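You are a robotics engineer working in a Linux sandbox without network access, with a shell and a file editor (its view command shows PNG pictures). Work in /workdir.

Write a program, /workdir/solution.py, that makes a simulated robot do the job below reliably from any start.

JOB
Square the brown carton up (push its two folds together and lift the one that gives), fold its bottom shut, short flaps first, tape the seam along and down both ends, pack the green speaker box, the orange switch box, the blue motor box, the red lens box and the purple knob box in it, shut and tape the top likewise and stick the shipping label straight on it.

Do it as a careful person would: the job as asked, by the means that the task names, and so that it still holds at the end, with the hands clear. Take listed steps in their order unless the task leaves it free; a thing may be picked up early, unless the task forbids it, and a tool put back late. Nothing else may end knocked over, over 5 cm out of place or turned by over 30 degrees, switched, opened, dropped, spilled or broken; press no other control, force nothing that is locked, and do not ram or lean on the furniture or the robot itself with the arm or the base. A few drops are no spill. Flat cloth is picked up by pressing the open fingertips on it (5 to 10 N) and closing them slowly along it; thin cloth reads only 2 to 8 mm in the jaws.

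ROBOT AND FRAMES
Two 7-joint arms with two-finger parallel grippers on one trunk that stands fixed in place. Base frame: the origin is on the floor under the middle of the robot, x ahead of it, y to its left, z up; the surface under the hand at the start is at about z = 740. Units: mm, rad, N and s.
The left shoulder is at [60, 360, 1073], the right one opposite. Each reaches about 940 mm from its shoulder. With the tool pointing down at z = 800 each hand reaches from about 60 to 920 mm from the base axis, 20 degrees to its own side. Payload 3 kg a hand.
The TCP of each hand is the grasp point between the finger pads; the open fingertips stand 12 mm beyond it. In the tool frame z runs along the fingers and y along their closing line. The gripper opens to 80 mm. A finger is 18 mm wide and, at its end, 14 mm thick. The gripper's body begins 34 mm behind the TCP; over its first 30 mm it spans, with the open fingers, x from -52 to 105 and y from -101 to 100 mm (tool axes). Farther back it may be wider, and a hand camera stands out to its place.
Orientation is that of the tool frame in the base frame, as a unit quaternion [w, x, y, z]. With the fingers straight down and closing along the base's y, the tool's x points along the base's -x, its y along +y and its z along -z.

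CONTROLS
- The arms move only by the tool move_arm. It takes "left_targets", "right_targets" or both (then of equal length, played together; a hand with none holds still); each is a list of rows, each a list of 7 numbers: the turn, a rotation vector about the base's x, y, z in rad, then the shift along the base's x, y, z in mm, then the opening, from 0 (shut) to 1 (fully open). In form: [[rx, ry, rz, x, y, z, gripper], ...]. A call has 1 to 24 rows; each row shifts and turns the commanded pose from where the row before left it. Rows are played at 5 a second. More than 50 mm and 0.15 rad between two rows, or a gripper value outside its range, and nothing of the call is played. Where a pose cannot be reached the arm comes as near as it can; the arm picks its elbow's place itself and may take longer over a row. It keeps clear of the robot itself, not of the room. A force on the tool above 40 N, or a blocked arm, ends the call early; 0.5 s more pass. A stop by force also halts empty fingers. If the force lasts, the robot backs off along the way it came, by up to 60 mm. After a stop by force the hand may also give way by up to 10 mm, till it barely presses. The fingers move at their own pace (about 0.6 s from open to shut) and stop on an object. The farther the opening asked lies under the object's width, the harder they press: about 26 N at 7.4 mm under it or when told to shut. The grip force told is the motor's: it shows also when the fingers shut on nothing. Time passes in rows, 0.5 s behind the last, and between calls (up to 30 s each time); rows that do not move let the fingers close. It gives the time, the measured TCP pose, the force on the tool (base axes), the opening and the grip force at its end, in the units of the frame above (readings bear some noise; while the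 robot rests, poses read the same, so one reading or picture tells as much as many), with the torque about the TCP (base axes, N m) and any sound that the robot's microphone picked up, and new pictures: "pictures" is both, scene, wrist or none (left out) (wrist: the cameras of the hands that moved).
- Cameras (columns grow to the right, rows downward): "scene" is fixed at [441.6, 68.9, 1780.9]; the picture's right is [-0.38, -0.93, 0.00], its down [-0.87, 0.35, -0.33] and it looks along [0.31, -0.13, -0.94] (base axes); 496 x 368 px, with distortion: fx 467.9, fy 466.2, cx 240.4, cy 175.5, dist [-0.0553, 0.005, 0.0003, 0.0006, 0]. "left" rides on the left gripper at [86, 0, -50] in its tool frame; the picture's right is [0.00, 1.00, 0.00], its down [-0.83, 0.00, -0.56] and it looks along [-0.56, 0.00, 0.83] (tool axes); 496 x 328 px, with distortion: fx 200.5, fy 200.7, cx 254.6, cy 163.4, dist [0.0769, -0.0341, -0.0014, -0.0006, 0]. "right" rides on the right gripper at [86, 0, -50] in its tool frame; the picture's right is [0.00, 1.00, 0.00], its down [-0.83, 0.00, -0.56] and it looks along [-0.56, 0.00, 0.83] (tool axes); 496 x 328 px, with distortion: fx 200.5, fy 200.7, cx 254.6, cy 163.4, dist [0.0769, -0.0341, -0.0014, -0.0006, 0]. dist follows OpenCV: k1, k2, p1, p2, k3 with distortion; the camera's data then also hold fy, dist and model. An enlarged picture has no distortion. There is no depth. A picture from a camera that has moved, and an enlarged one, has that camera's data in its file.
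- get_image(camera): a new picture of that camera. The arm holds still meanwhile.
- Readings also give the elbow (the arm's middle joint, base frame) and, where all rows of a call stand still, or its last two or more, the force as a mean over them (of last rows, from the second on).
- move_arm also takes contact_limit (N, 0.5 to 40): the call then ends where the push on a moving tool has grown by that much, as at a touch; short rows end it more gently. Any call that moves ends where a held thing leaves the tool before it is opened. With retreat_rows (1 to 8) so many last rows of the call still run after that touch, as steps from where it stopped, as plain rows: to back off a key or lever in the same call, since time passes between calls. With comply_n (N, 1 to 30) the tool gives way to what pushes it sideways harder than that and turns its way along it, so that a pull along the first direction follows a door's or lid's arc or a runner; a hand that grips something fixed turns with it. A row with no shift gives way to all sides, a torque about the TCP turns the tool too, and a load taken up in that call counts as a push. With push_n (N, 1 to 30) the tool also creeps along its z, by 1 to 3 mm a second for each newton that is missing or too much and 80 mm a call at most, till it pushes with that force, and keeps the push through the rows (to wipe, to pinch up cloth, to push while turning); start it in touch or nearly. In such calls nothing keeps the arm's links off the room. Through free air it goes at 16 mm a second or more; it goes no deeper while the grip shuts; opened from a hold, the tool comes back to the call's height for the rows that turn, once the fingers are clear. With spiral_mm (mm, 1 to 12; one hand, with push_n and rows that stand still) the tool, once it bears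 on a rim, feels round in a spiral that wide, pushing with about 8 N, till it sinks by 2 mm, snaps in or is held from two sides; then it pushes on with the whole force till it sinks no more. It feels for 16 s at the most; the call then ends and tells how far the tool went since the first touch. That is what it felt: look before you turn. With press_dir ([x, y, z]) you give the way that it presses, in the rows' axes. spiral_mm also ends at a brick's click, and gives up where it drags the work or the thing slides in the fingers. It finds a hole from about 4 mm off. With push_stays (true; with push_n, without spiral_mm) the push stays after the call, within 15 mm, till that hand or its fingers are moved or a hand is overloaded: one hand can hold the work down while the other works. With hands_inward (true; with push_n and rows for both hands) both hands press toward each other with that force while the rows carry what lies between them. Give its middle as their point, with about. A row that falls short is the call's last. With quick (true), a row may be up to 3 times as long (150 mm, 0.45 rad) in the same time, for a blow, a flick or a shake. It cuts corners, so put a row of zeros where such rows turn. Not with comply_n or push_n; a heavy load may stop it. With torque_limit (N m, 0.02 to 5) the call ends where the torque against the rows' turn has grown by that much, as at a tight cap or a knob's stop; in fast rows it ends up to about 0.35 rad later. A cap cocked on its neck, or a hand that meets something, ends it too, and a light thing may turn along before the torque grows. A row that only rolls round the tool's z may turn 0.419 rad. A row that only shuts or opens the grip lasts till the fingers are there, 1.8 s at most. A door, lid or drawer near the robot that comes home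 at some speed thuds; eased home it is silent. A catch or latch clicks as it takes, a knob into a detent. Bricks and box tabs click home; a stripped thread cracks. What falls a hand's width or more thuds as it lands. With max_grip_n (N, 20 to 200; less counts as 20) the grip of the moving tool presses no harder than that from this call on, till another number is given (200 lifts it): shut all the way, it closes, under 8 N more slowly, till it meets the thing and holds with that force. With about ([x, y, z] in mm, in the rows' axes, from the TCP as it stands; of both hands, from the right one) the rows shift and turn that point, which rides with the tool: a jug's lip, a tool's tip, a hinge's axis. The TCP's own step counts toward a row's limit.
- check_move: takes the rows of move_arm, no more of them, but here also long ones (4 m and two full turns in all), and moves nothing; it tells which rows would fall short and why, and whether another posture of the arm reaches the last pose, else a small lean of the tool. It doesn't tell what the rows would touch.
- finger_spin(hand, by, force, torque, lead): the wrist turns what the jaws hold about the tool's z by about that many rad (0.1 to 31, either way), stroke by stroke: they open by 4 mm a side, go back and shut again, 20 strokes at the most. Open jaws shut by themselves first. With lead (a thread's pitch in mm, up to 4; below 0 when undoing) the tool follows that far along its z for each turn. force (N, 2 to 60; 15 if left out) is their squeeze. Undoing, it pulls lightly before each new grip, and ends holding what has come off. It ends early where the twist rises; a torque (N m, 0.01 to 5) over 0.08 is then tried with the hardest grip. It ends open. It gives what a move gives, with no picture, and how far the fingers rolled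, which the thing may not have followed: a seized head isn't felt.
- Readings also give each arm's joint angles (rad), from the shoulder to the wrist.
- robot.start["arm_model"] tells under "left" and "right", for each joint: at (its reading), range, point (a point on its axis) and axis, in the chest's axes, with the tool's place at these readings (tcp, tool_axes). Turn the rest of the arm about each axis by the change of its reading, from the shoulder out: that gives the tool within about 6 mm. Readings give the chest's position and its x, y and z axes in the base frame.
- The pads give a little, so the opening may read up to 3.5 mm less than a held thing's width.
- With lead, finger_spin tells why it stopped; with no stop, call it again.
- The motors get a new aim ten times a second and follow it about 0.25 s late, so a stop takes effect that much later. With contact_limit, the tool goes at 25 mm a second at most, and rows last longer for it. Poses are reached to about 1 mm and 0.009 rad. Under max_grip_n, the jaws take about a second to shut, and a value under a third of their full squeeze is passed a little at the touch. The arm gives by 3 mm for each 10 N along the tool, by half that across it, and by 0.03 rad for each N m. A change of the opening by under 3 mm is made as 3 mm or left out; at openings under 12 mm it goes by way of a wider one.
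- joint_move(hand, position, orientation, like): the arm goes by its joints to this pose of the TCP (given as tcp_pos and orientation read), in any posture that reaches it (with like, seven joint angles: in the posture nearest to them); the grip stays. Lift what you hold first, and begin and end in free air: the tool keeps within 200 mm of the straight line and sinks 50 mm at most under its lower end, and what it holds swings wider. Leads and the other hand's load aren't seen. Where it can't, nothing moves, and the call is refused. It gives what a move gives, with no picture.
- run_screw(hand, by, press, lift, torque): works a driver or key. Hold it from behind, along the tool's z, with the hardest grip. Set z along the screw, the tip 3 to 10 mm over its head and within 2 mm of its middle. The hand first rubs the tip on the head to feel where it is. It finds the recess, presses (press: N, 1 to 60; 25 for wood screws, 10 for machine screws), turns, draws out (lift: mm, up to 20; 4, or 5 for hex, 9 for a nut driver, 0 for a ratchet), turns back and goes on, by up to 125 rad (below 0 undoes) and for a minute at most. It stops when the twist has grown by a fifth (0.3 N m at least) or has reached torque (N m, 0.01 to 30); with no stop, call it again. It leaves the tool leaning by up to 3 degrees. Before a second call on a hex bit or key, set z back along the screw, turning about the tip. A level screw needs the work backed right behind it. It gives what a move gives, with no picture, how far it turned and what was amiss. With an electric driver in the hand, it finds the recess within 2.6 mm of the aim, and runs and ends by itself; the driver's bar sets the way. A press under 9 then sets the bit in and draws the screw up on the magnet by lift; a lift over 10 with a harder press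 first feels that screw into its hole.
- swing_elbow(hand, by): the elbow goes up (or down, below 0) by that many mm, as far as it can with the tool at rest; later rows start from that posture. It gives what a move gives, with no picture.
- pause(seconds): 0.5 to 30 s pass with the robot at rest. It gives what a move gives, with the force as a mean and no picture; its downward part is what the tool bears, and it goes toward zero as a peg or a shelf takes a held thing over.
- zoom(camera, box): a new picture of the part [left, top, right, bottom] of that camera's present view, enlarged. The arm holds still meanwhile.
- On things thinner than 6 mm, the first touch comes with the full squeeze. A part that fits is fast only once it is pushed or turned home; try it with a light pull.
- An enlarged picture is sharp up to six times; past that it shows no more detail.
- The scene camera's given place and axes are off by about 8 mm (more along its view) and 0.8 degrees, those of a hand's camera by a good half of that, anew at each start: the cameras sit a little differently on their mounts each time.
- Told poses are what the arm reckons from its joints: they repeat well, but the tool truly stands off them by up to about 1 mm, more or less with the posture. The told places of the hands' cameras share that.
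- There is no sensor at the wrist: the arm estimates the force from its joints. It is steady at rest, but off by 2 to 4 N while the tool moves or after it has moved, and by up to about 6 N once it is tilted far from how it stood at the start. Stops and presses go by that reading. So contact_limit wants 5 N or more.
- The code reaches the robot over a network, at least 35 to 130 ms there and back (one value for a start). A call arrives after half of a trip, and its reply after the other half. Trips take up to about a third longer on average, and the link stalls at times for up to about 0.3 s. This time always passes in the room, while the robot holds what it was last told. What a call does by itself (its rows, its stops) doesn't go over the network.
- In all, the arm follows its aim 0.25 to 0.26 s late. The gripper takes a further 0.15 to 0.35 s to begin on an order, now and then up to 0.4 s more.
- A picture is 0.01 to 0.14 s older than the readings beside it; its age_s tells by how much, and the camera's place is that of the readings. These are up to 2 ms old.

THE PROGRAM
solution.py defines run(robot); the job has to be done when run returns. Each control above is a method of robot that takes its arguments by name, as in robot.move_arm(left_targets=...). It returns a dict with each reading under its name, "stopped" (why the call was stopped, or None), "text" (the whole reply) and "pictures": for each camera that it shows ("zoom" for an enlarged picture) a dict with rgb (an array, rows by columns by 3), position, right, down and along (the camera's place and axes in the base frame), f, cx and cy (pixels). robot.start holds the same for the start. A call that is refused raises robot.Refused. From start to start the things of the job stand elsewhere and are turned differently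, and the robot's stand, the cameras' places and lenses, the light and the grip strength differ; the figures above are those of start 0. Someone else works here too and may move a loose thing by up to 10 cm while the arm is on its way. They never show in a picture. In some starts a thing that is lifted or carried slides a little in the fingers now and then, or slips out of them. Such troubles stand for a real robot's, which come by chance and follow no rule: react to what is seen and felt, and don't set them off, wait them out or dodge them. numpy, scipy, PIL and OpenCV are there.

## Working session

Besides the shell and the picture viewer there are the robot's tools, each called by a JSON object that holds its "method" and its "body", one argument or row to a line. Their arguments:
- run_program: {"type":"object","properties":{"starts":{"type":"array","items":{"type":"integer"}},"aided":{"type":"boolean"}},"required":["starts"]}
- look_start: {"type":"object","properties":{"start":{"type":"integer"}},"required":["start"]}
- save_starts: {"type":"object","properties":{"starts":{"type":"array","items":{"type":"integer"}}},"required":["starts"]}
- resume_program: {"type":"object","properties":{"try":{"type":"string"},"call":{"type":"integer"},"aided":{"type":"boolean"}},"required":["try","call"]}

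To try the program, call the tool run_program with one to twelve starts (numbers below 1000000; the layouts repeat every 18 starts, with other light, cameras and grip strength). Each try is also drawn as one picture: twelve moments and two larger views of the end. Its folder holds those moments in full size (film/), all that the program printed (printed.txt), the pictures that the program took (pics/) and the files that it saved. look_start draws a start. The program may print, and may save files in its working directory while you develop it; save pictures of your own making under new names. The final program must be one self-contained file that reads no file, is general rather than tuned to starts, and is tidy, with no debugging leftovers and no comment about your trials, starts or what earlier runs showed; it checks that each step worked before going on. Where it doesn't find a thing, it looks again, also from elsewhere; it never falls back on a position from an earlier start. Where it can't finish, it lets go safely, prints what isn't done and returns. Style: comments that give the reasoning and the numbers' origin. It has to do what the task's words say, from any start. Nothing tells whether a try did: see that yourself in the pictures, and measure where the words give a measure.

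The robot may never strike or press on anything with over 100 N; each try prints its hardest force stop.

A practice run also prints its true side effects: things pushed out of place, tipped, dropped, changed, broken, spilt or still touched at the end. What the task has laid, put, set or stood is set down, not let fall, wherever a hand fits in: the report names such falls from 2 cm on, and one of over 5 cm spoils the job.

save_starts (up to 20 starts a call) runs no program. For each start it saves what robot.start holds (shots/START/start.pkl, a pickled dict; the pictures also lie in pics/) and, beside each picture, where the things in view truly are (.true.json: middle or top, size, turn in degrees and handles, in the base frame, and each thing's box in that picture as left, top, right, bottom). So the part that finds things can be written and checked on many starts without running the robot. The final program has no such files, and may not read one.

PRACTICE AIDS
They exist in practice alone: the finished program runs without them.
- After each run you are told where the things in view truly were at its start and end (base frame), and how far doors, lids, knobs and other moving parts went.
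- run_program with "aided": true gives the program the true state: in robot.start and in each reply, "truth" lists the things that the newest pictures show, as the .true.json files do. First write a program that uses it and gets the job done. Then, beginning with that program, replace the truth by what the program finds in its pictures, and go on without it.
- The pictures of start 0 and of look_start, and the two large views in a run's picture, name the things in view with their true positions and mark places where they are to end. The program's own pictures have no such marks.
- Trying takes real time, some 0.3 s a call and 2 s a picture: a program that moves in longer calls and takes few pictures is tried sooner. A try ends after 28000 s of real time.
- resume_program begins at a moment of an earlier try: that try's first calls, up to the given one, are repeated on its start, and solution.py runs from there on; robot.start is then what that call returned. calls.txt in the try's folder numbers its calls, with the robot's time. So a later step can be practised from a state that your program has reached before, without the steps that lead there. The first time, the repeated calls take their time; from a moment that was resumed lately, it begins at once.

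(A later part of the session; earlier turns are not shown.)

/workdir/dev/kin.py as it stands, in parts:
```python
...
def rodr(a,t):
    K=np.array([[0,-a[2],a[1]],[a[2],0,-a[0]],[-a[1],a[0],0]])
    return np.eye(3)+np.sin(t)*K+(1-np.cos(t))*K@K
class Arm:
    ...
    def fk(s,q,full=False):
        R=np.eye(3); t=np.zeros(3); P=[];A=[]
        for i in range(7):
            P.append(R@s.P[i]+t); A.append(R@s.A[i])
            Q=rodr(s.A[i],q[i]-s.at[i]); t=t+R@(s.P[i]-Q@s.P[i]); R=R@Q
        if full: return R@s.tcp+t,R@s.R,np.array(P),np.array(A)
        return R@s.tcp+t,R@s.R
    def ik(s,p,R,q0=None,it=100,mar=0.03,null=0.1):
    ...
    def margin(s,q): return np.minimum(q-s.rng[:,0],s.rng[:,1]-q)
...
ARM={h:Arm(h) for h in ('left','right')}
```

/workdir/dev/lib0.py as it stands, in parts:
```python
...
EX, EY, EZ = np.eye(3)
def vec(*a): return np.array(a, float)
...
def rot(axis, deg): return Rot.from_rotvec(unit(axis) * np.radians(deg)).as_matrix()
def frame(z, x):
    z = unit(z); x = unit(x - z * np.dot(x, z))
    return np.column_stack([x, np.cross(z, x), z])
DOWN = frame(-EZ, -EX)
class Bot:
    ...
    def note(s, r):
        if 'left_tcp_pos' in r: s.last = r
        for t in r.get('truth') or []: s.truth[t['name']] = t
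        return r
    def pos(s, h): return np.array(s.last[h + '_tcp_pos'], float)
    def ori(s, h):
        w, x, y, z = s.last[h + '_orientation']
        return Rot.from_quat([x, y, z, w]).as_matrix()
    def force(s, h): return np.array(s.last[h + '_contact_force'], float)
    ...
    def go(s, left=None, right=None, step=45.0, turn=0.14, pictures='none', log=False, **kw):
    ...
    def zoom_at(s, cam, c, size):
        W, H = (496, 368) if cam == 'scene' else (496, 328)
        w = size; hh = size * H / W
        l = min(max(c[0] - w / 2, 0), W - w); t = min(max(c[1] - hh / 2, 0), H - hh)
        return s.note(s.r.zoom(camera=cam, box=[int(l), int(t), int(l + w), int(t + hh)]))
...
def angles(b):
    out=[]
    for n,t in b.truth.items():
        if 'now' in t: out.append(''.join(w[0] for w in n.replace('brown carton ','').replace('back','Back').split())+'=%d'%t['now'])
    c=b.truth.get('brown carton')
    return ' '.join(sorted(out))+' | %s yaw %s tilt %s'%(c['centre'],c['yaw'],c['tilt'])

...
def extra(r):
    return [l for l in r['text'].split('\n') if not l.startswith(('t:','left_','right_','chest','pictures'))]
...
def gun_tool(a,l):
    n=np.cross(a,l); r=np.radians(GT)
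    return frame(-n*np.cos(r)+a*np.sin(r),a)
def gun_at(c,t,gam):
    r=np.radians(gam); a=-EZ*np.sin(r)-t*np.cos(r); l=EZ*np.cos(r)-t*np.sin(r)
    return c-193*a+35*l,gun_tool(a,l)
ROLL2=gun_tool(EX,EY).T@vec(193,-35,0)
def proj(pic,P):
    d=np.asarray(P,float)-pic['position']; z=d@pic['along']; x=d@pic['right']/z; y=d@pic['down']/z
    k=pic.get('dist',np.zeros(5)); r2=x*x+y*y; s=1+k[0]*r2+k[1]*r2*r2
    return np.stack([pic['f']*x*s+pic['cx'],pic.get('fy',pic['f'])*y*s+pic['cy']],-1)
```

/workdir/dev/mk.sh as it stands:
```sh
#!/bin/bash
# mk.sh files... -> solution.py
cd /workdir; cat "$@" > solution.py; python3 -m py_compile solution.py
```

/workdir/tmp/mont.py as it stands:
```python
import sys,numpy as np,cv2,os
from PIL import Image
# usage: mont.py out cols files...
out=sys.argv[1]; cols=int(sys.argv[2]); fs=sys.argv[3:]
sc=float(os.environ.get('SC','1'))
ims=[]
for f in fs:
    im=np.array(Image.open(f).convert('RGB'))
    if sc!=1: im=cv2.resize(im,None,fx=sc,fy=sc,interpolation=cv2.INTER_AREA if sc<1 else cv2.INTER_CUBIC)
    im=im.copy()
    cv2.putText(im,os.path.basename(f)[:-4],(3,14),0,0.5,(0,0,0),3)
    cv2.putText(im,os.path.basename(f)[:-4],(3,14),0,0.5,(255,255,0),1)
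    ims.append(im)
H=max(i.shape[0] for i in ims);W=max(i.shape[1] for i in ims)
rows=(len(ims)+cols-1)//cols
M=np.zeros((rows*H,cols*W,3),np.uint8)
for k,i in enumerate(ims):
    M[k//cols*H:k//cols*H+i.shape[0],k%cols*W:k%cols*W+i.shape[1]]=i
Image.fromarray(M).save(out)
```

```bash
cd /workdir; cat > tmp/k1.py <<'E'
import sys; sys.path.insert(0,'dev')
from kin import *
from lib0 import *
def path(h,poses,q,tag=''):
    A=ARM[h]; p0,R0=A.fk(q)
    for p,R in poses:
        rv=Rot.from_matrix(R@R0.T).as_rotvec(); n=int(max(np.linalg.norm(p-p0)/40,np.linalg.norm(rv)/0.14))+1; worst=0
        for k in range(1,n+1):
            q,e,r=A.ik(p0+(p-p0)*k/n,Rot.from_rotvec(rv*k/n).as_matrix()@R0,q,it=25); worst=max(worst,e,r*100)
        print(tag,p.round(),'err %.1f'%worst,np.array2string(q,precision=2),'mar %.2f'%A.margin(q).min())
        p0,R0=p,R
    return q
if __name__=='__main__':
  print(ARM['right'].rng.T)
  for top in (920,848):
    q=ARM['right'].at.copy()
    C=vec(680,0,top)
    P=[(vec(640,-400,950),frame(-EZ,-EY)),(vec(674,-406,769),gun_tool(rot(EZ,10)@EX,rot(EZ,10)@EY)),(vec(674,-406,1000),gun_tool(rot(EZ,10)@EX,rot(EZ,10)@EY))]
    P+=[gun_at(C+vec(0,-160,60),EY,120),gun_at(C+vec(0,-126,-48),EY,150),gun_at(C+vec(0,-126,0),EY,150),gun_at(C+vec(0,-110,12),EY,100),gun_at(C+vec(0,30,12),EY,90),gun_at(C+vec(0,30,12),EY,140),gun_at(C+vec(0,0,12),EY,80),gun_at(C+vec(0,0,12),-EX,70),gun_at(C+vec(-110,0,12),-EX,60),gun_at(C+vec(-126,0,0),-EX,0),gun_at(C+vec(-126,0,-60),-EX,0)]
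    path('right',P,q)
E
python3 tmp/k1.py
```

```text
[[-2.9 -1.7 -2.9  0.1 -2.9 -0.6 -3.6]
 [ 2.9  1.7  2.9  3.   2.9  3.1  2.1]]
 [ 640. -400.  950.] err 0.0 [-0.17  0.25  0.11  2.08 -0.04  0.82 -1.61] mar 0.96
 [ 674. -406.  769.] err 0.0 [-0.42  0.74  0.18  2.06 -1.06 -0.1  -2.56] mar 0.47
 [ 674. -406. 1000.] err 0.0 [-1.37  0.53  1.29  2.19 -0.81  0.46 -2.87] mar 0.78
 [ 680. -287. 1130.] err 0.0 [-1.42  0.38  1.53  2.04 -2.77  0.08 -3.34] mar 0.09
 [ 680. -311.  938.] err 37.2 [-1.41  1.59  1.36  2.12 -2.83  0.33 -3.62] mar 0.03
 [ 680. -311.  986.] err 30.2 [-1.42  1.46  1.42  2.15 -2.83  0.32 -3.62] mar 0.03
 [ 680. -178. 1116.] err 23.0 [-0.18  0.07  0.4   2.05 -2.2   0.17 -3.62] mar 0.03
 [ 680.   -5. 1125.] err 79.4 [ 0.83  0.23 -0.32  1.89 -1.56  0.43 -3.62] mar 0.03
 [ 680. -140. 1029.] err 54.1 [-0.34  0.25  0.69  2.11 -2.83  0.45 -2.42] mar 0.03
 [ 680.   -1. 1128.] err 99.8 [ 0.92  0.24 -0.37  1.87 -1.48  0.53 -3.62] mar 0.03
 [ 647.    0. 1125.] err 210.2 [-0.15  1.53  1.6   0.48 -2.83 -0.55 -3.62] mar 0.03
 [ 504.    0. 1117.] err 205.8 [-0.7   1.03  1.65  1.69 -2.83 -0.55 -3.62] mar 0.03
 [361.   0. 955.] err 279.8 [-0.42 -1.61  2.    2.85 -2.7   1.28 -3.22] mar 0.12
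 [361.   0. 895.] err 0.0 [-0.49 -1.59  2.15  2.77 -2.54  1.3  -3.32] mar 0.13
 [ 640. -400.  950.] err 0.0 [-0.17  0.25  0.11  2.08 -0.04  0.82 -1.61] mar 0.96
 [ 674. -406.  769.] err 0.0 [-0.42  0.74  0.18  2.06 -1.06 -0.1  -2.56] mar 0.47
 [ 674. -406. 1000.] err 0.0 [-1.37  0.53  1.29  2.19 -0.81  0.46 -2.87] mar 0.78
 [ 680. -287. 1058.] err 0.5 [-1.3   0.56  1.42  2.13 -2.83  0.26 -3.43] mar 0.03
 [ 680. -311.  866.] err 50.7 [-1.42  1.7   1.27  2.06 -2.83  0.31 -3.62] mar 0.03
 [ 680. -311.  914.] err 49.4 [-1.41  1.65  1.33  2.1  -2.83  0.32 -3.62] mar 0.03
 [ 680. -178. 1044.] err 34.9 [-0.24  0.18  0.5   2.09 -2.44  0.31 -3.62] mar 0.03
 [ 680.   -5. 1053.] err 11.3 [ 1.55  1.08 -1.48  1.58 -2.1  -0.37 -3.1 ] mar 0.21
 [ 680. -140.  957.] err 30.3 [-0.14  0.36  0.48  2.15 -2.83  0.61 -2.39] mar 0.03
 [ 680.   -1. 1056.] err 77.5 [ 1.25  0.42 -0.77  1.89 -1.53  0.38 -3.62] mar 0.03
 [ 647.    0. 1053.] err 215.8 [-0.15  1.7   1.65  0.48 -2.83 -0.55 -3.62] mar 0.03
 [ 504.    0. 1045.] err 222.9 [-0.68  1.13  1.57  1.74 -2.83 -0.55 -3.62] mar 0.03
 [361.   0. 883.] err 177.4 [-0.51 -1.59  2.18  2.76 -2.51  1.31 -3.34] mar 0.13
 [361.   0. 823.] err 0.0 [-0.59 -1.62  2.3   2.65 -2.39  1.34 -3.43] mar 0.11
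```

```bash
cd /workdir; sed -i 's/193\*a+35/189*a+35/; s/vec(193,-35,0)/vec(189,-35,0)/' dev/lib0.py; cat >> dev/lib0.py <<'E'
def heard(b): return [l for l in extra(b.last) if 'joints allow' not in l and 'stops so' not in l]
def J(b,h): return np.array2string(np.array(b.last[h+'_joint angles']),precision=2)
def centre(b):
    c=b.truth['brown carton']; u=rot(EZ,c['yaw'])@EX
    return vec(*c['centre'])+np.cross(EZ,u)*76.75,u
E
cat > dev/e22.py <<'E'
def run(robot):
    b=Bot(robot)
    def s(tag):
        print(tag,b.pos('right')+b.ori('right')@ROLL2,b.force('right'),b.last['right_torque'],b.last['right_grip_width'],'L',b.force('left'),J(b,'right'),b.last['stopped'],heard(b))
    p,R=b.cmd['right']
    b.go(right=[(p+vec(-60,-200,30),R)])
    p,R=b.cmd['left']
    b.go(left=[(p+vec(0,0,20),R)],step=5)
    RL=frame(vec(0,-np.cos(0.7),-np.sin(0.7)),EZ)
    b.go(left=[(p+vec(0,60,60),R,0.75),(vec(735,20,960),RL)],pictures='both',log=True)
    C,u=centre(b); print(C,u)
    b.go(left=[(vec(735,C[1]+10,940),RL)])
    b.go(left=[(vec(735,C[1]+10,915),RL)],contact_limit=12,log=True)
    y=C[1]-4
    G=lambda x,z,g: gun_at(vec(x,y,z),-EX,g)
    b.go(right=[G(600,1000,60),G(660,950,55)]); s('above')
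    b.go(right=[G(660,927,55)],step=6); s('down')
    b.go(right=[G(555,927,50)],step=10); s('along')
    xe=C[0]-113.5
    way=[G(xe+2-np.sin(np.radians(a))*8,919+np.cos(np.radians(a))*8,50-a*50/90) for a in range(15,91,15)]
    b.go(right=way[:3]); s('corner')
    b.go(right=way[3:]); s('corner')
    for z in (900,880,860,840):
        b.go(right=[G(xe-6,z,0)],step=7); s(z)
    b.go(right=[G(xe-50,840,0)],step=10); s('off')
    b.go(right=[G(xe-50,940,30)],step=20); s('off')
    p,R=b.cmd['right']
    b.go(right=[(p+vec(0,-250,30),R)])
    pic=b.note(robot.get_image(camera='scene'))['pictures']['scene']
    b.zoom_at('scene',proj(pic,vec(600,0,880)),150)
    print(angles(b))
E
dev/mk.sh dev/lib0.py dev/e22.py
```

```text
(no output)
```

{"method": "resume_program", "body": {
  "try": "033_start12",
  "call": 163,
  "aided": true
}}

```text
start 12: the program ran to its end; ended at 392 s after 19 calls; force stops 0; side effects: panel door leaf is still touched; wj carton back bottom is still touched; wj tape gun is still touched; picture: runs/038_start12/film.png
truly, at the start (base frame, mm): brown carton middle [700.0, 65.0, 742.0], turned -90.0 degrees; green speaker box middle [649.0, 310.0, 757.0], turned -117.0 degrees; brown carton inside top [655.0, 65.0, 818.0], turned -90.0 degrees; orange switch box middle [640.0, 418.0, 757.0], turned 77.0 degrees; blue motor box middle [837.0, 366.0, 757.0], turned 125.0 degrees; red lens box middle [758.0, 228.0, 757.0], turned -175.0 degrees; purple knob box middle [539.0, 319.0, 757.0], turned 87.0 degrees; shipping label middle [870.0, -245.0, 815.0], turned -90.0 degrees; brown carton back bottom flap middle [611.0, -85.0, 751.0], turned to 0.0 degrees (shut 90.0, open 0.0); brown carton back wall middle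 [700.0, -85.0, 751.0], turned to 178.0 degrees (shut 90.0, open 0.0); brown carton back top flap middle [789.0, -85.0, 751.0], turned to 0.0 degrees (shut 90.0, open 0.0); brown carton front bottom flap middle [611.0, 65.0, 742.0], turned to 0.0 degrees (shut 90.0, open 0.0); brown carton left bottom flap middle [615.0, 100.0, 748.0], turned to 0.0 degrees (shut 90.0, open 0.0); brown carton left wall middle [700.0, 100.0, 748.0], turned to 2.0 degrees (shut 90.0, open 0.0); brown carton front top flap middle [789.0, 65.0, 742.0], turned to 0.0 degrees (shut 90.0, open 0.0); brown carton left top flap middle [785.0, 100.0, 748.0], turned to 0.0 degrees (shut 90.0, open 0.0)
truly, at the end (base frame, mm): brown carton middle [664.0, -80.0, 866.0], turned -1.0 degrees; green speaker box middle [649.0, 310.0, 757.0], turned -117.0 degrees; brown carton inside top [666.0, -3.0, 911.0], turned -1.0 degrees; orange switch box middle [640.0, 418.0, 757.0], turned 77.0 degrees; blue motor box middle [837.0, 366.0, 757.0], turned 125.0 degrees; red lens box middle [778.0, 223.0, 757.0], turned -166.0 degrees; shipping label middle [870.0, -245.0, 815.0], turned -90.0 degrees; brown carton right bottom flap middle [741.0, -4.0, 913.0], turned to 89.9 degrees (shut 90.0, open 0.0); brown carton back bottom flap middle [670.0, 36.0, 917.0], turned to 90.2 degrees (shut 90.0, open 0.0); brown carton front bottom flap middle [665.0, -41.0, 917.0], turned to 90.2 degrees (shut 90.0, open 0.0); red tape gun middle [471.0, -176.0, 1187.0], turned -14.0 degrees; brown carton right wall middle [779.0, -5.0, 866.0], turned to 88.9 degrees (shut 90.0, open 0.0); brown carton back wall middle [671.0, 74.0, 866.0], turned to 91.1 degrees (shut 90.0, open 0.0); brown carton left bottom flap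 middle [594.0, -2.0, 913.0], turned to 89.9 degrees (shut 90.0, open 0.0); brown carton left wall middle [556.0, 0.0, 866.0], turned to 88.9 degrees (shut 90.0, open 0.0); brown carton back top flap middle [671.0, 73.0, 778.0], turned to 1.4 degrees (shut 90.0, open 0.0)
truly, parts that move: brown carton back bottom flap turns from 90 (shut) to 0 (open) degrees: 0 at the start, 0 to 90.3 on the way, 90.2 at the end; brown carton back wall turns from 90 (shut) to 0 (open) degrees: 178 at the start, 91.1 to 178 on the way, 91.1 at the end; brown carton back top flap turns from 90 (shut) to 0 (open) degrees: 0 at the start, 0 to 1.6 on the way, 1.4 at the end; brown carton front bottom flap turns from 90 (shut) to 0 (open) degrees: 0 at the start, 0 to 90.3 on the way, 90.2 at the end; brown carton left bottom flap turns from 90 (shut) to 0 (open) degrees: 0 at the start, 0 to 90.1 on the way, 89.9 at the end; brown carton left wall turns from 90 (shut) to 0 (open) degrees: 2 at the start, 2 to 88.9 on the way, 88.9 at the end; brown carton front top flap turns from 90 (shut) to 0 (open) degrees: 0 at the start, 0 to 0 on the way, 0 at the end; brown carton left top flap turns from 90 (shut) to 0 (open) degrees: 0 at the start, 0 to 0 on the way, -0 at the end
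.8  1.   3.4] [-0.1, 0.04, 0.39] 21.8 L [ 3.2 -1.2  2.7] [-0.95  0.59  1.63  2.2   1.31  0.25 -2.76] None []
along [557.6  -7.8 929.5] [ 2.5 -0.4 -0.5] [0.41, -0.58, 0.28] 21.8 L [-1.1  0.4  4.8] [-1.26  0.59  2.03  2.44  1.96  0.18 -3.37] None []
corner [539.1  -6.5 926. ] [-5.7  2.1  1.1] [0.18, -0.02, 0.0] 21.8 L [0.1 0.  3.6] [-2.15  0.33  2.86  2.66  2.32  0.6  -3.65] None ['right hand out of reach, approached as far as the arm can: row 4 (row 4: joint 3, 7 at its end (1 is at the shoulder); short by 7.0 mm and 0.035 rad)']
corner [538.   -8.1 923.2] [-5.1  1.6 -2.1] [0.3, 0.18, -0.15] 21.8 L [ 0.  -0.5  3.8] [-2.15  0.33  2.86  2.66  2.32  0.6  -3.64] None ['right hand out of reach, approached as far as the arm can: row 1 (row 1: joint 3, 7 at its end (1 is at the shoulder); short by 14.0 mm and 0.07 rad)']
900 [540.   -4.9 921.3] [-10.5   1.8   9.4] [0.09, -0.65, -0.05] 21.8 L [-0.8 -0.1  3.5] [-2.15  0.32  2.85  2.67  2.32  0.64 -3.68] None ['right hand out of reach, approached as far as the arm can: row 3 (row 3: joint 3, 7 at its end (1 is at the shoulder); short by 8.0 mm and 0.017 rad)']
880 [539.8  -6.5 897.8] [-0.4  2.  -6.6] [0.08, 0.19, -0.17] 21.8 L [-0.1  0.6  4.4] [-2.14  0.27  2.82  2.66  2.3   0.67 -3.64] None ['right hand out of reach, approached as far as the arm can: row 3 (row 3: joint 3, 7 at its end (1 is at the shoulder); short by 8.0 mm and 0.017 rad)']
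860 [540.   -6.9 885.1] [-0.1  1.6 -7.4] [0.24, 0.08, 0.07] 21.8 L [0.1 0.2 4.6] [-2.18  0.24  2.85  2.67  2.29  0.71 -3.64] None ['right hand out of reach, approached as far as the arm can: row 3 (row 3: joint 3, 7 at its end (1 is at the shoulder); short by 8.0 mm and 0.017 rad)']
840 [539.2  -7.5 872. ] [ 1.   0.7 -6.6] [0.18, -0.01, 0.07] 21.8 L [0.  0.1 4.5] [-2.19  0.2   2.85  2.67  2.29  0.73 -3.65] None ['right hand out of reach, approached as far as the arm can: row 3 (row 3: joint 3, 7 at its end (1 is at the shoulder); short by 8.0 mm and 0.017 rad)']
off [521.5  -7.7 872. ] [ 0.7  1.8 -7.3] [0.07, 0.16, 0.08] 21.8 L [-0.2  0.3  4.6] [-2.19  0.25  2.87  2.71  2.3   0.72 -3.65] None ['right hand out of reach, approached as far as the arm can: row 3 (row 3: joint 3, 7 at its end (1 is at the shoulder); short by 10.0 mm and 0.017 rad)']
off [ 475.4   -7.6 1018.1] [ 0.9  1.3 -7.4] [0.06, 0.23, 0.07] 21.8 L [-0.1  0.6  4.3] [-1.83  0.56  2.56  2.48  1.15  0.46 -2.09] None []
Bbf=90 Btf=1 Bw=91 fbf=90 lbf=89 ltf=0 lw=88 rbf=89 rw=88 | [664.0, -80.0, 866.0] yaw -1.0 tilt 90
```

```bash
cd /workdir; SC=1.5 python3 tmp/mont.py tmp/m.png 2 $(ls runs/038_start12/pics/*.png | tail -2)
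```

```text
(no output)
```

View /workdir/tmp/m.png

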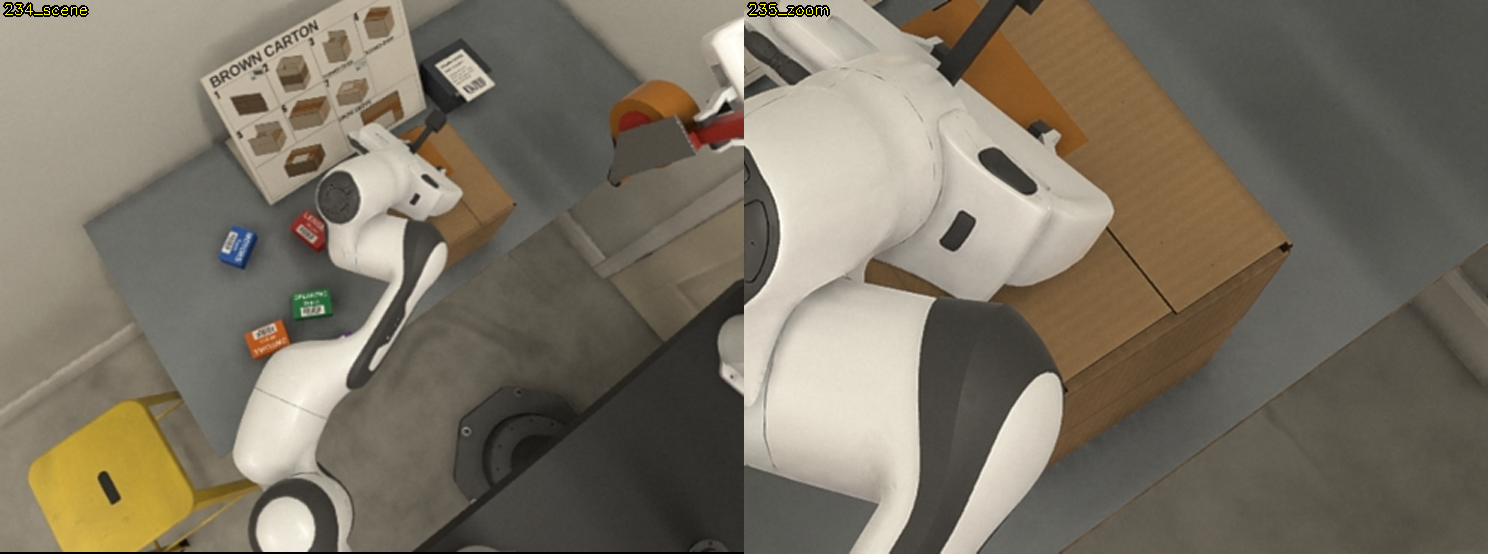

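```bash
cd /workdir
cat > dev/e23.py <<'E'
def run(robot):
    b=Bot(robot); log=[]
    rs=np.random.RandomState(1)
    def rec(n): log.append(dict(n=n,**{h:b.last[h+'_joint angles'] for h in ('left','right')},**{h+'c':[b.cmd[h][0].tolist(),b.cmd[h][1].tolist()] for h in ('left','right')},txt=heard(b)))
    rec(0)
    for k in range(40):
        way={}
        for h,sg in (('left',1),('right',-1)):
            p=vec(rs.uniform(480,700),sg*rs.uniform(200,380),rs.uniform(950,1100))
            R=rot(EZ,-sg*rs.uniform(-10,100))@DOWN
            R=rot(rs.randn(3),rs.uniform(0,25))@rot(EY,-rs.uniform(0,40))@R
            way[h]=[(p,R)]
        b.go(**way); rec(1)
        if k%8==0:
            b.go(left=[(None,None)]*10,right=[(None,None)]*10); rec(0)
    json.dump(log,open('log.json','w'))
E
dev/mk.sh dev/lib0.py dev/e23.py
```

```text
(no output)
```

{"method": "run_program", "body": {
  "starts": [0],
  "aided": true
}}

```text
start 0: the program ran to its end; ended at 107 s after 45 calls; force stops 0; side effects: none; picture: runs/039_start0/film.png
truly, at the start (base frame, mm): brown carton middle [664.0, -163.0, 742.0], turned -75.0 degrees; green speaker box middle [774.0, 307.0, 757.0], turned 7.0 degrees; brown carton inside top [621.0, -174.0, 818.0], turned -75.0 degrees; orange switch box middle [644.0, 31.0, 757.0], turned 52.0 degrees; blue motor box middle [907.0, 166.0, 757.0], turned -106.0 degrees; red lens box middle [731.0, 175.0, 757.0], turned 62.0 degrees; purple knob box middle [832.0, 66.0, 757.0], turned 175.0 degrees; shipping label middle [943.0, -450.0, 815.0], turned -88.0 degrees; brown carton back wall middle [702.0, -307.0, 751.0], turned to 178.0 degrees (shut 90.0, open 0.0); brown carton back bottom flap middle [617.0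, -330.0, 751.0], turned to 0.0 degrees (shut 90.0, open 0.0); brown carton front bottom flap middle [578.0, -185.0, 742.0], turned to 0.0 degrees (shut 90.0, open 0.0); brown carton left wall middle [655.0, -129.0, 748.0], turned to 2.0 degrees (shut 90.0, open 0.0); brown carton left bottom flap middle [573.0, -150.0, 748.0], turned to 0.0 degrees (shut 90.0, open 0.0); brown carton back top flap middle [788.0, -285.0, 751.0], turned to 0.0 degrees (shut 90.0, open 0.0); brown carton front top flap middle [750.0, -140.0, 742.0], turned to 0.0 degrees (shut 90.0, open 0.0); brown carton left top flap middle [737.0, -107.0, 748.0], turned to 0.0 degrees (shut 90.0, open 0.0)
truly, at the end (base frame, mm): brown carton middle [664.0, -163.0, 742.0], turned -75.0 degrees; green speaker box middle [774.0, 307.0, 757.0], turned 7.0 degrees; brown carton inside top [621.0, -174.0, 818.0], turned -75.0 degrees; orange switch box middle [644.0, 31.0, 757.0], turned 52.0 degrees; blue motor box middle [907.0, 166.0, 757.0], turned -106.0 degrees; red lens box middle [731.0, 175.0, 757.0], turned 62.0 degrees; purple knob box middle [832.0, 66.0, 757.0], turned 175.0 degrees; shipping label middle [943.0, -450.0, 815.0], turned -88.0 degrees; brown carton back bottom flap middle [617.0, -330.0, 751.0], turned to 0.0 degrees (shut 90.0, open 0.0); brown carton back wall middle [702.0, -307.0, 751.0], turned to 178.0 degrees (shut 90.0, open 0.0); brown carton front bottom flap middle [578.0, -185.0, 742.0], turned to 0.0 degrees (shut 90.0, open 0.0); brown carton left bottom flap middle [573.0, -150.0, 748.0], turned to 0.0 degrees (shut 90.0, open 0.0); brown carton left wall middle [655.0, -129.0, 748.0], turned to 2.0 degrees (shut 90.0, open 0.0); brown carton back top flap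 middle [788.0, -285.0, 751.0], turned to 0.0 degrees (shut 90.0, open 0.0); brown carton front top flap middle [750.0, -140.0, 742.0], turned to 0.0 degrees (shut 90.0, open 0.0); brown carton left top flap middle [737.0, -107.0, 748.0], turned to 0.0 degrees (shut 90.0, open 0.0)
truly, parts that move: brown carton back wall turns from 90 (shut) to 0 (open) degrees: 178 at the start, 178 to 178 on the way, 178 at the end; brown carton back bottom flap turns from 90 (shut) to 0 (open) degrees: 0 at the start, 0 to 0 on the way, 0 at the end; brown carton front bottom flap turns from 90 (shut) to 0 (open) degrees: 0 at the start, 0 to 0 on the way, 0 at the end; brown carton left wall turns from 90 (shut) to 0 (open) degrees: 2 at the start, 2 to 2 on the way, 2 at the end; brown carton left bottom flap turns from 90 (shut) to 0 (open) degrees: 0 at the start, 0 to 0 on the way, 0 at the end; brown carton back top flap turns from 90 (shut) to 0 (open) degrees: 0 at the start, 0 to 0 on the way, 0 at the end; brown carton front top flap turns from 90 (shut) to 0 (open) degrees: 0 at the start, 0 to 0 on the way, 0 at the end; brown carton left top flap turns from 90 (shut) to 0 (open) degrees: 0 at the start, 0 to 0 on the way, 0 at the end
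```

```bash
cd /workdir; cat > tmp/fitik.py <<'E'
import sys,json; sys.path.insert(0,'dev')
from kin import *
L=json.load(open('runs/039_start0/log.json'))
np.set_printoptions(precision=2,suppress=True,linewidth=200)
def jac(A,q,s=1):
    a,B,P,X=A.fk(q,True); return a,B,np.vstack([np.cross(X,a-P).T/1000,X.T])
def follow(A,q,p1,R1,W,k,q0):
    p0,R0=A.fk(q); rv=Rot.from_matrix(R1@R0.T).as_rotvec(); n=2*(int(max(np.linalg.norm(p1-p0)/45,np.linalg.norm(rv)/0.14))+1)
    for i in range(1,n+1):
        p=p0+(p1-p0)*i/n; R=Rot.from_rotvec(rv*i/n).as_matrix()@R0
        for it in range(3):
            a,B,J=jac(A,q); e=np.r_[(p-a)/1000,Rot.from_matrix(R@B.T).as_rotvec()]
            Ji=W[:,None]*J.T@np.linalg.inv(J@(W[:,None]*J.T)+1e-7*np.eye(6))
            q=q+Ji@e+(it==0)*(np.eye(7)-Ji@J)@(k*(q0-q))
    return q
for h in ('left','right'):
    A=ARM[h]
    print(h)
    for a,b in list(zip(L,L[1:]))[:22]:
        qa,qb=np.array(a[h]),np.array(b[h]); p,R=A.fk(qb)
        q=follow(A,qa,p,R,np.ones(7),0,A.at)
        n=np.linalg.svd(jac(A,qb)[2])[2][-1]; n*=np.sign(n[2])
        print(b['n'],qb,'null',n,'dev %.3f'%((qb-q)@n),'home %.2f'%((A.at-qb)@n),len(b['txt']))
E
python3 tmp/fitik.py
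```

```text
left
1 [ 1.1   0.12 -1.23  2.58 -1.07 -0.19  0.74] null [-0.23  0.03  0.15 -0.15 -0.69 -0.    0.65] dev -1.156 home -0.58 0
0 [ 1.1   0.12 -1.23  2.58 -1.07 -0.19  0.74] null [-0.23  0.03  0.15 -0.15 -0.69 -0.    0.65] dev 0.000 home -0.58 0
1 [-0.54  0.11  0.52  2.37  0.09  0.17 -1.26] null [-0.67  0.04  0.64  0.01 -0.3  -0.01  0.23] dev -0.384 home -0.35 0
1 [-0.24  0.24  0.41  2.09  0.04  0.56 -0.09] null [-0.65  0.07  0.66  0.   -0.3  -0.01  0.21] dev -0.015 home -0.38 0
1 [-0.3  -0.12  0.42  2.26  0.04  0.63 -1.25] null [-0.7  -0.04  0.69 -0.    0.15  0.   -0.1 ] dev -0.024 home -0.66 0
1 [-0.52 -0.27  0.49  2.64 -0.22  0.13 -1.08] null [-0.42 -0.07  0.51  0.02  0.6  -0.03 -0.45] dev 0.046 home -0.98 0
1 [ 0.01 -0.56 -0.04  2.88 -0.01  0.28 -1.73] null [-0.34  0.01  0.47  0.    0.67 -0.   -0.47] dev -0.027 home -0.87 0
1 [ 0.38 -0.33 -0.17  2.6   0.23  0.62 -1.94] null [-0.63  0.04  0.64 -0.02  0.35  0.05 -0.25] dev -0.023 home -0.26 0
1 [-0.11 -0.22  0.49  2.86  1.1  -0.55 -1.01] null [-0.69 -0.1   0.66  0.04 -0.13  0.14  0.2 ] dev -0.102 home 0.16 0
1 [-1.13 -0.49  1.08  2.47  0.65  0.74 -1.07] null [-0.46 -0.38  0.4  -0.06  0.53  0.24 -0.37] dev -0.697 home -1.86 0
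0 [-1.13 -0.49  1.08  2.47  0.65  0.74 -1.07] null [-0.46 -0.38  0.4  -0.06  0.53  0.24 -0.37] dev 0.001 home -1.86 0
1 [-1.58 -0.75  1.58  2.28  0.6   0.82 -0.2 ] null [ 0.01  0.54  0.08  0.07 -0.65 -0.28  0.44] dev 0.020 home 0.77 0
1 [-1.   -0.07  1.17  2.57  1.25 -0.04 -1.18] null [-0.67 -0.08  0.67 -0.04  0.22  0.08 -0.17] dev 0.011 home -1.88 0
1 [-1.59 -0.45  1.75  2.35  0.32  0.61 -0.92] null [-0.15  0.43  0.14  0.04 -0.71 -0.13  0.5 ] dev -0.084 home 0.41 0
1 [-0.99 -0.44  1.03  2.59  0.17  0.37 -1.48] null [-0.33 -0.23  0.39 -0.02  0.67  0.05 -0.48] dev -0.030 home -1.71 0
1 [-0.98 -0.34  1.42  2.67  0.76 -0.3  -0.63] null [-0.03  0.15  0.16 -0.12  0.69 -0.07 -0.67] dev -0.056 home -1.35 0
1 [-0.48 -0.07  0.44  2.29  0.48  0.81 -1.39] null [-0.71 -0.02  0.7  -0.01  0.07  0.02 -0.05] dev 0.149 home -0.76 0
1 [-0.36 -0.14  0.5   2.28  0.45  0.68 -1.71] null [-0.7  -0.05  0.68 -0.01  0.16  0.04 -0.11] dev -0.018 home -0.88 0
1 [-0.59 -0.45  0.77  2.62  0.1   0.59 -0.95] null [-0.5  -0.2   0.52 -0.01  0.54  0.03 -0.39] dev 0.026 home -1.27 0
0 [-0.59 -0.45  0.77  2.62  0.1   0.6  -0.95] null [-0.5  -0.2   0.53 -0.01  0.53  0.03 -0.39] dev -0.000 home -1.27 0
1 [-0.96  0.11  1.11  2.02 -0.27  1.02  0.21] null [-0.65  0.15  0.7  -0.01 -0.2   0.04  0.14] dev -0.027 home -1.48 0
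1 [-1.16  0.1   1.24  2.14 -0.15  0.45 -0.69] null [-0.59  0.18  0.61 -0.01 -0.4   0.03  0.28] dev 0.082 home -1.26 0
right
1 [ 0.02 -0.11 -0.01  2.57 -0.09  0.57 -1.  ] null [-0.69 -0.    0.7   0.    0.14 -0.01 -0.1 ] dev 0.000 home -0.14 0
0 [ 0.02 -0.11 -0.01  2.57 -0.09  0.57 -0.99] null [-0.69 -0.    0.7   0.    0.14 -0.01 -0.1 ] dev 0.000 home -0.14 0
1 [ 0.02  0.14  0.    2.33  0.02  0.39 -1.24] null [-0.69 -0.    0.68  0.   -0.21 -0.    0.15] dev 0.003 home 0.20 0
1 [ 0.1   0.05 -0.04  2.46 -0.05  0.25 -0.53] null [-0.71 -0.    0.69 -0.   -0.11  0.    0.08] dev 0.007 home 0.12 0
1 [ 0.15 -0.09 -0.09  2.44  0.    0.11 -1.09] null [-0.65  0.01  0.68 -0.    0.27  0.   -0.21] dev 0.001 home -0.15 0
1 [-0.04 -0.41  0.13  2.93 -0.29  0.06 -0.84] null [-0.2  -0.02  0.38  0.04  0.73 -0.03 -0.52] dev -0.011 home -0.50 0
1 [ 0.33 -0.04 -0.33  2.34  0.56  0.34 -0.75] null [-0.7   0.01  0.7  -0.01  0.07  0.02 -0.05] dev -0.006 home 0.35 0
1 [ 0.3   0.29 -0.32  1.77  0.23  1.21 -0.04] null [-0.64 -0.06  0.72  0.01 -0.22 -0.04  0.15] dev 0.010 home 0.50 0
1 [ 0.41 -0.29 -0.2   2.55 -0.67  0.66 -0.62] null [-0.67  0.03  0.66  0.03  0.26 -0.11 -0.18] dev 0.028 home 0.34 0
1 [ 0.38 -0.07 -0.16  2.32 -0.12  0.51  0.41] null [-0.7   0.01  0.7   0.    0.1  -0.01 -0.07] dev 0.021 home 0.36 0
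0 [ 0.38 -0.07 -0.16  2.32 -0.12  0.5   0.4 ] null [-0.7   0.01  0.7   0.    0.1  -0.01 -0.07] dev -0.001 home 0.36 0
1 [ 0.23  0.15 -0.15  2.19  0.53  0.41 -1.49] null [-0.68 -0.02  0.69  0.02 -0.21 -0.05  0.14] dev 0.022 home 0.54 0
1 [ 0.24 -0.08 -0.22  2.24 -0.16  1.05 -1.2 ] null [-0.71  0.01  0.7   0.    0.07 -0.01 -0.05] dev 0.014 home 0.22 0
1 [ 0.46  0.22 -0.38  2.45 -0.05 -0.2  -0.47] null [-0.15 -0.02  0.3   0.01  0.7  -0.   -0.63] dev -0.049 home -0.23 0
1 [ 0.69 -0.04 -0.61  2.19 -0.17  0.67 -0.41] null [-0.71  0.02  0.7   0.    0.05 -0.   -0.03] dev 0.047 home 0.86 0
1 [ 0.72  0.1  -0.51  2.27 -0.18  0.53 -1.16] null [-0.69 -0.04  0.69 -0.01 -0.15  0.01  0.11] dev 0.036 home 0.94 0
1 [ 0.6   0.1  -0.6   2.05  0.02  0.83 -0.78] null [-0.69 -0.05  0.71  0.   -0.12 -0.    0.08] dev 0.026 home 0.88 0
1 [ 0.58 -0.3  -0.56  2.61 -0.81  0.52 -0.35] null [-0.65  0.11  0.64  0.04  0.31 -0.15 -0.21] dev -0.093 home 0.78 0
1 [ 0.65 -0.42 -0.65  2.55 -0.56  0.54 -0.47] null [-0.57  0.16  0.55  0.04  0.46 -0.14 -0.32] dev 0.015 home 0.72 0
0 [ 0.64 -0.42 -0.65  2.55 -0.56  0.54 -0.47] null [-0.57  0.16  0.55  0.04  0.46 -0.14 -0.32] dev 0.001 home 0.72 0
1 [ 0.7  -0.01 -0.54  2.24 -0.91  0.52 -0.75] null [-0.71  0.    0.71  0.    0.01 -0.   -0.  ] dev 0.029 home 0.83 0
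1 [ 0.68 -0.62 -0.52  2.76 -0.81  0.47 -0.46] null [-0.52  0.15  0.51  0.06  0.52 -0.23 -0.35] dev -0.028 home 0.69 0
```

```bash
cd /workdir
cat > dev/plan.py <<'E'
import sys; sys.path.insert(0,'/workdir/dev')
from kin import *
from lib0 import vec,unit,rot,frame,DOWN,EX,EY,EZ,gun_at,gun_tool
np.set_printoptions(precision=2,suppress=True,linewidth=200)
def jac(A,q):
    a,B,P,X=A.fk(q,True); return a,B,np.vstack([np.cross(X,a-P).T/1000,X.T]),P
def logm(R):
    c=np.clip((np.trace(R)-1)/2,-1,1); t=np.arccos(c); v=np.array([R[2,1]-R[1,2],R[0,2]-R[2,0],R[1,0]-R[0,1]])/2
    return v*(t/np.sin(t) if 1e-6<t<3.1 else 1) if t<3.1 else Rot.from_matrix(R).as_rotvec()
def follow(h,q,poses,verbose=False):
    """min-norm following; returns q, worst margin, worst sigma, max |elbow y|, min elbow z, error"""
    A=ARM[h]; mar=9; sig=9; ey=0; ez=9e9; err=0; ex=9e9
    for p1,R1 in poses:
        p0,R0=A.fk(q); rv=logm(R1@R0.T); n=int(max(np.linalg.norm(p1-p0)/30,np.linalg.norm(rv)/0.1))+1
        for i in range(1,n+1):
            p=p0+(p1-p0)*i/n; R=rodr(rv/(np.linalg.norm(rv)+1e-12),np.linalg.norm(rv)*i/n)@R0
            for it in range(2):
                a,B,J,P=jac(A,q); e=np.r_[(p-a)/1000,logm(R@B.T)]
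                q=q+J.T@np.linalg.solve(J@J.T+1e-5*np.eye(6),e)
            mar=min(mar,A.margin(q).min()); sig=min(sig,np.linalg.svd(J,compute_uv=False)[-1]); ey=max(ey,abs(P[3][1])); ez=min(ez,P[3][2]); ex=min(ex,P[3][0])
        err=max(err,np.linalg.norm(A.fk(q)[0]-p1))
        if verbose: print('  ',p1.round(),q,'mar %.2f sig %.3f'%(A.margin(q).min(),np.linalg.svd(J,compute_uv=False)[-1]),'elbow',P[3].round(),'wrist',P[5].round())
        if err>5: break
    return q,mar,sig,ey,ez,err
def starts(h,p,R,n=40,seed=0):
    A=ARM[h]; rs=np.random.RandomState(seed); out=[]
    for k in range(n):
        q0=A.rng[:,0]+rs.rand(7)*(A.rng[:,1]-A.rng[:,0]); q0[:4]=[rs.uniform(-1.5,1.5),rs.uniform(-.3,1.2),rs.uniform(-1.5,1.5),2]
        q,e,r=A.ik(p,R,q0,it=40,null=0)
        if e<2 and r<0.02 and all(np.abs(q-o).max()>0.25 for o in out): out.append(q)
    return out
def search(h,poses,n=40,ey_max=540,ez_min=1000,top=1,verbose=False):
    res=[]
    for q0 in starts(h,*poses[0],n=n):
        q,mar,sig,ey,ez,err=follow(h,q0,poses)
        if err<5 and ey<ey_max and ez>ez_min: res.append((min(mar,sig*8),mar,sig,ey,ez,q0))
    res.sort(key=lambda r:-r[0])
    if verbose and res: follow(h,res[0][-1],poses,True)
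    return ['mar %.2f sig %.3f ey %d ez %d q0 %s'%r[1:] for r in res[:top]]
E
cat > tmp/k2.py <<'E'
import sys; sys.path.insert(0,'dev')
from plan import *
def S(C,deg):
    t=rot(EZ,deg)@EX
    return [gun_at(C-126*t-48*EZ,t,150),gun_at(C-126*t,t,150),gun_at(C-110*t+12*EZ,t,110),gun_at(C+30*t+12*EZ,t,100),gun_at(C+30*t+12*EZ,t,140)]
def E(C,deg):
    t=rot(EZ,deg)@EX
    return [gun_at(C-20*t+12*EZ,t,55),gun_at(C+110*t+12*EZ,t,55),gun_at(C+126*t,t,0),gun_at(C+126*t-55*EZ,t,0)]
for top in (848,920):
  for C in (vec(680,0,top),):
    for d in (70,90,110,130): print('S',C,d,search('right',S(C,d),30))
    for d in (120,140,160,180): print('E',C,d,search('right',E(C,d),30))
E
time python3 tmp/k2.py; python3 -c "
import pickle
for s in range(18):
    d=pickle.load(open(f'shots/{s}/start.pkl','rb')); print(d['chest position'],d['left_tcp_pos'],d['right_tcp_pos'])"
```

```text
S [680.   0. 848.] 70 ['mar -1.31 sig 0.085 ey 113 ez 1053 q0 [ 1.81  1.45 -1.16  2.53 -2.83  0.76 -0.74]']
S [680.   0. 848.] 90 ['mar -0.22 sig 0.117 ey 228 ez 1261 q0 [ 0.87  0.7  -0.83  2.3   2.81  1.17 -1.47]']
S [680.   0. 848.] 110 ['mar 0.26 sig 0.112 ey 267 ez 1229 q0 [ 0.51  0.86 -0.63  1.84  2.38  1.24 -1.33]']
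S [680.   0. 848.] 130 ['mar 0.61 sig 0.106 ey 391 ez 1138 q0 [-0.16  1.12  0.23  1.15  1.5   0.98 -1.14]']
E [680.   0. 848.] 120 ['mar 0.49 sig 0.139 ey 297 ez 1137 q0 [ 0.09  0.4   0.59  1.92 -2.24  0.57  1.59]']
E [680.   0. 848.] 140 ['mar 0.06 sig 0.127 ey 344 ez 1215 q0 [-0.24  0.47  0.88  1.91 -2.8   0.32  1.81]']
E [680.   0. 848.] 160 ['mar -0.38 sig 0.088 ey 412 ez 1245 q0 [-0.54  0.74  1.24  1.84  2.81  0.06  2.05]']
E [680.   0. 848.] 180 ['mar -0.07 sig 0.141 ey 536 ez 1157 q0 [-0.58  1.22  1.44  1.57  2.83 -0.42  1.49]']
S [680.   0. 920.] 70 []
S [680.   0. 920.] 90 ['mar 0.02 sig 0.094 ey 127 ez 1212 q0 [ 1.3   0.93 -1.26  2.37  2.83  1.19 -1.09]']
S [680.   0. 920.] 110 ['mar 0.44 sig 0.069 ey 293 ez 1279 q0 [ 0.46  0.66 -0.57  1.89  2.25  1.12 -1.3 ]']
S [680.   0. 920.] 130 ['mar 0.77 sig 0.106 ey 365 ez 1187 q0 [-0.02  0.96  0.    1.24  1.65  1.07 -1.07]']
E [680.   0. 920.] 120 ['mar 0.63 sig 0.149 ey 292 ez 1192 q0 [ 0.23  0.27  0.41  1.88 -2.04  0.43  1.45]']
E [680.   0. 920.] 140 ['mar 0.19 sig 0.092 ey 333 ez 1267 q0 [-0.21  0.34  0.82  1.84 -2.67  0.16  1.78]']
E [680.   0. 920.] 160 ['mar -0.25 sig 0.085 ey 434 ez 1288 q0 [-0.61  0.75  1.29  1.76 -2.83 -0.07  1.38]']
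E [680.   0. 920.] 180 ['mar -0.09 sig 0.120 ey 531 ez 1207 q0 [-0.57  1.12  1.51  1.5   2.83 -0.51  1.6 ]']
[0.1, -0.0, 1073.0] [565.0, 223.7, 1070.9] [643.3, -229.7, 1017.1]
[-0.1, 0.1, 1073.0] [517.0, 310.7, 996.1] [630.6, -107.2, 1062.0]
[-0.1, 0.1, 1072.9] [553.4, 361.5, 1050.8] [560.5, -219.2, 1049.5]
[-0.2, 0.0, 1073.0] [519.1, 341.3, 1033.7] [620.0, -144.7, 1068.8]
[0.0, 0.0, 1073.1] [600.4, 332.2, 1030.9] [626.8, -177.0, 1058.2]
[-0.0, -0.2, 1072.9] [563.2, 275.3, 1024.8] [569.8, -149.2, 1073.0]
[0.2, 0.0, 1073.1] [482.4, 279.7, 983.4] [553.1, -146.5, 990.0]
[-0.1, -0.1, 1073.0] [485.3, 295.8, 1057.3] [406.0, -62.2, 1076.2]
[0.1, 0.1, 1073.1] [339.0, 673.6, 1013.7] [590.9, -215.1, 1054.6]
[-0.2, -0.1, 1072.9] [349.6, 663.9, 1005.9] [604.8, -184.6, 996.0]
[0.1, 0.0, 1073.1] [565.4, 232.3, 1040.1] [581.1, -191.4, 1040.5]
[0.1, -0.1, 1073.0] [511.7, 354.4, 1002.6] [521.4, -125.4, 1072.3]
[0.1, 0.1, 1072.9] [464.0, 298.1, 1054.0] [649.7, -111.1, 1036.2]
[-0.1, 0.2, 1072.9] [467.4, 259.0, 1032.7] [507.2, -224.8, 1046.0]
[0.1, -0.0, 1072.9] [603.1, 281.1, 1003.4] [627.2, -240.5, 975.7]
[-0.0, -0.0, 1073.0] [596.3, 270.5, 1042.1] [528.5, -196.0, 988.8]
[-0.1, -0.0, 1072.9] [550.2, 314.0, 1030.0] [640.5, -264.7, 980.1]
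[0.2, -0.2, 1073.1] [584.2, 221.6, 1066.1] [554.2, -213.2, 1077.2]
real	0m4.155s
user	0m4.276s
sys	0m0.057s
```

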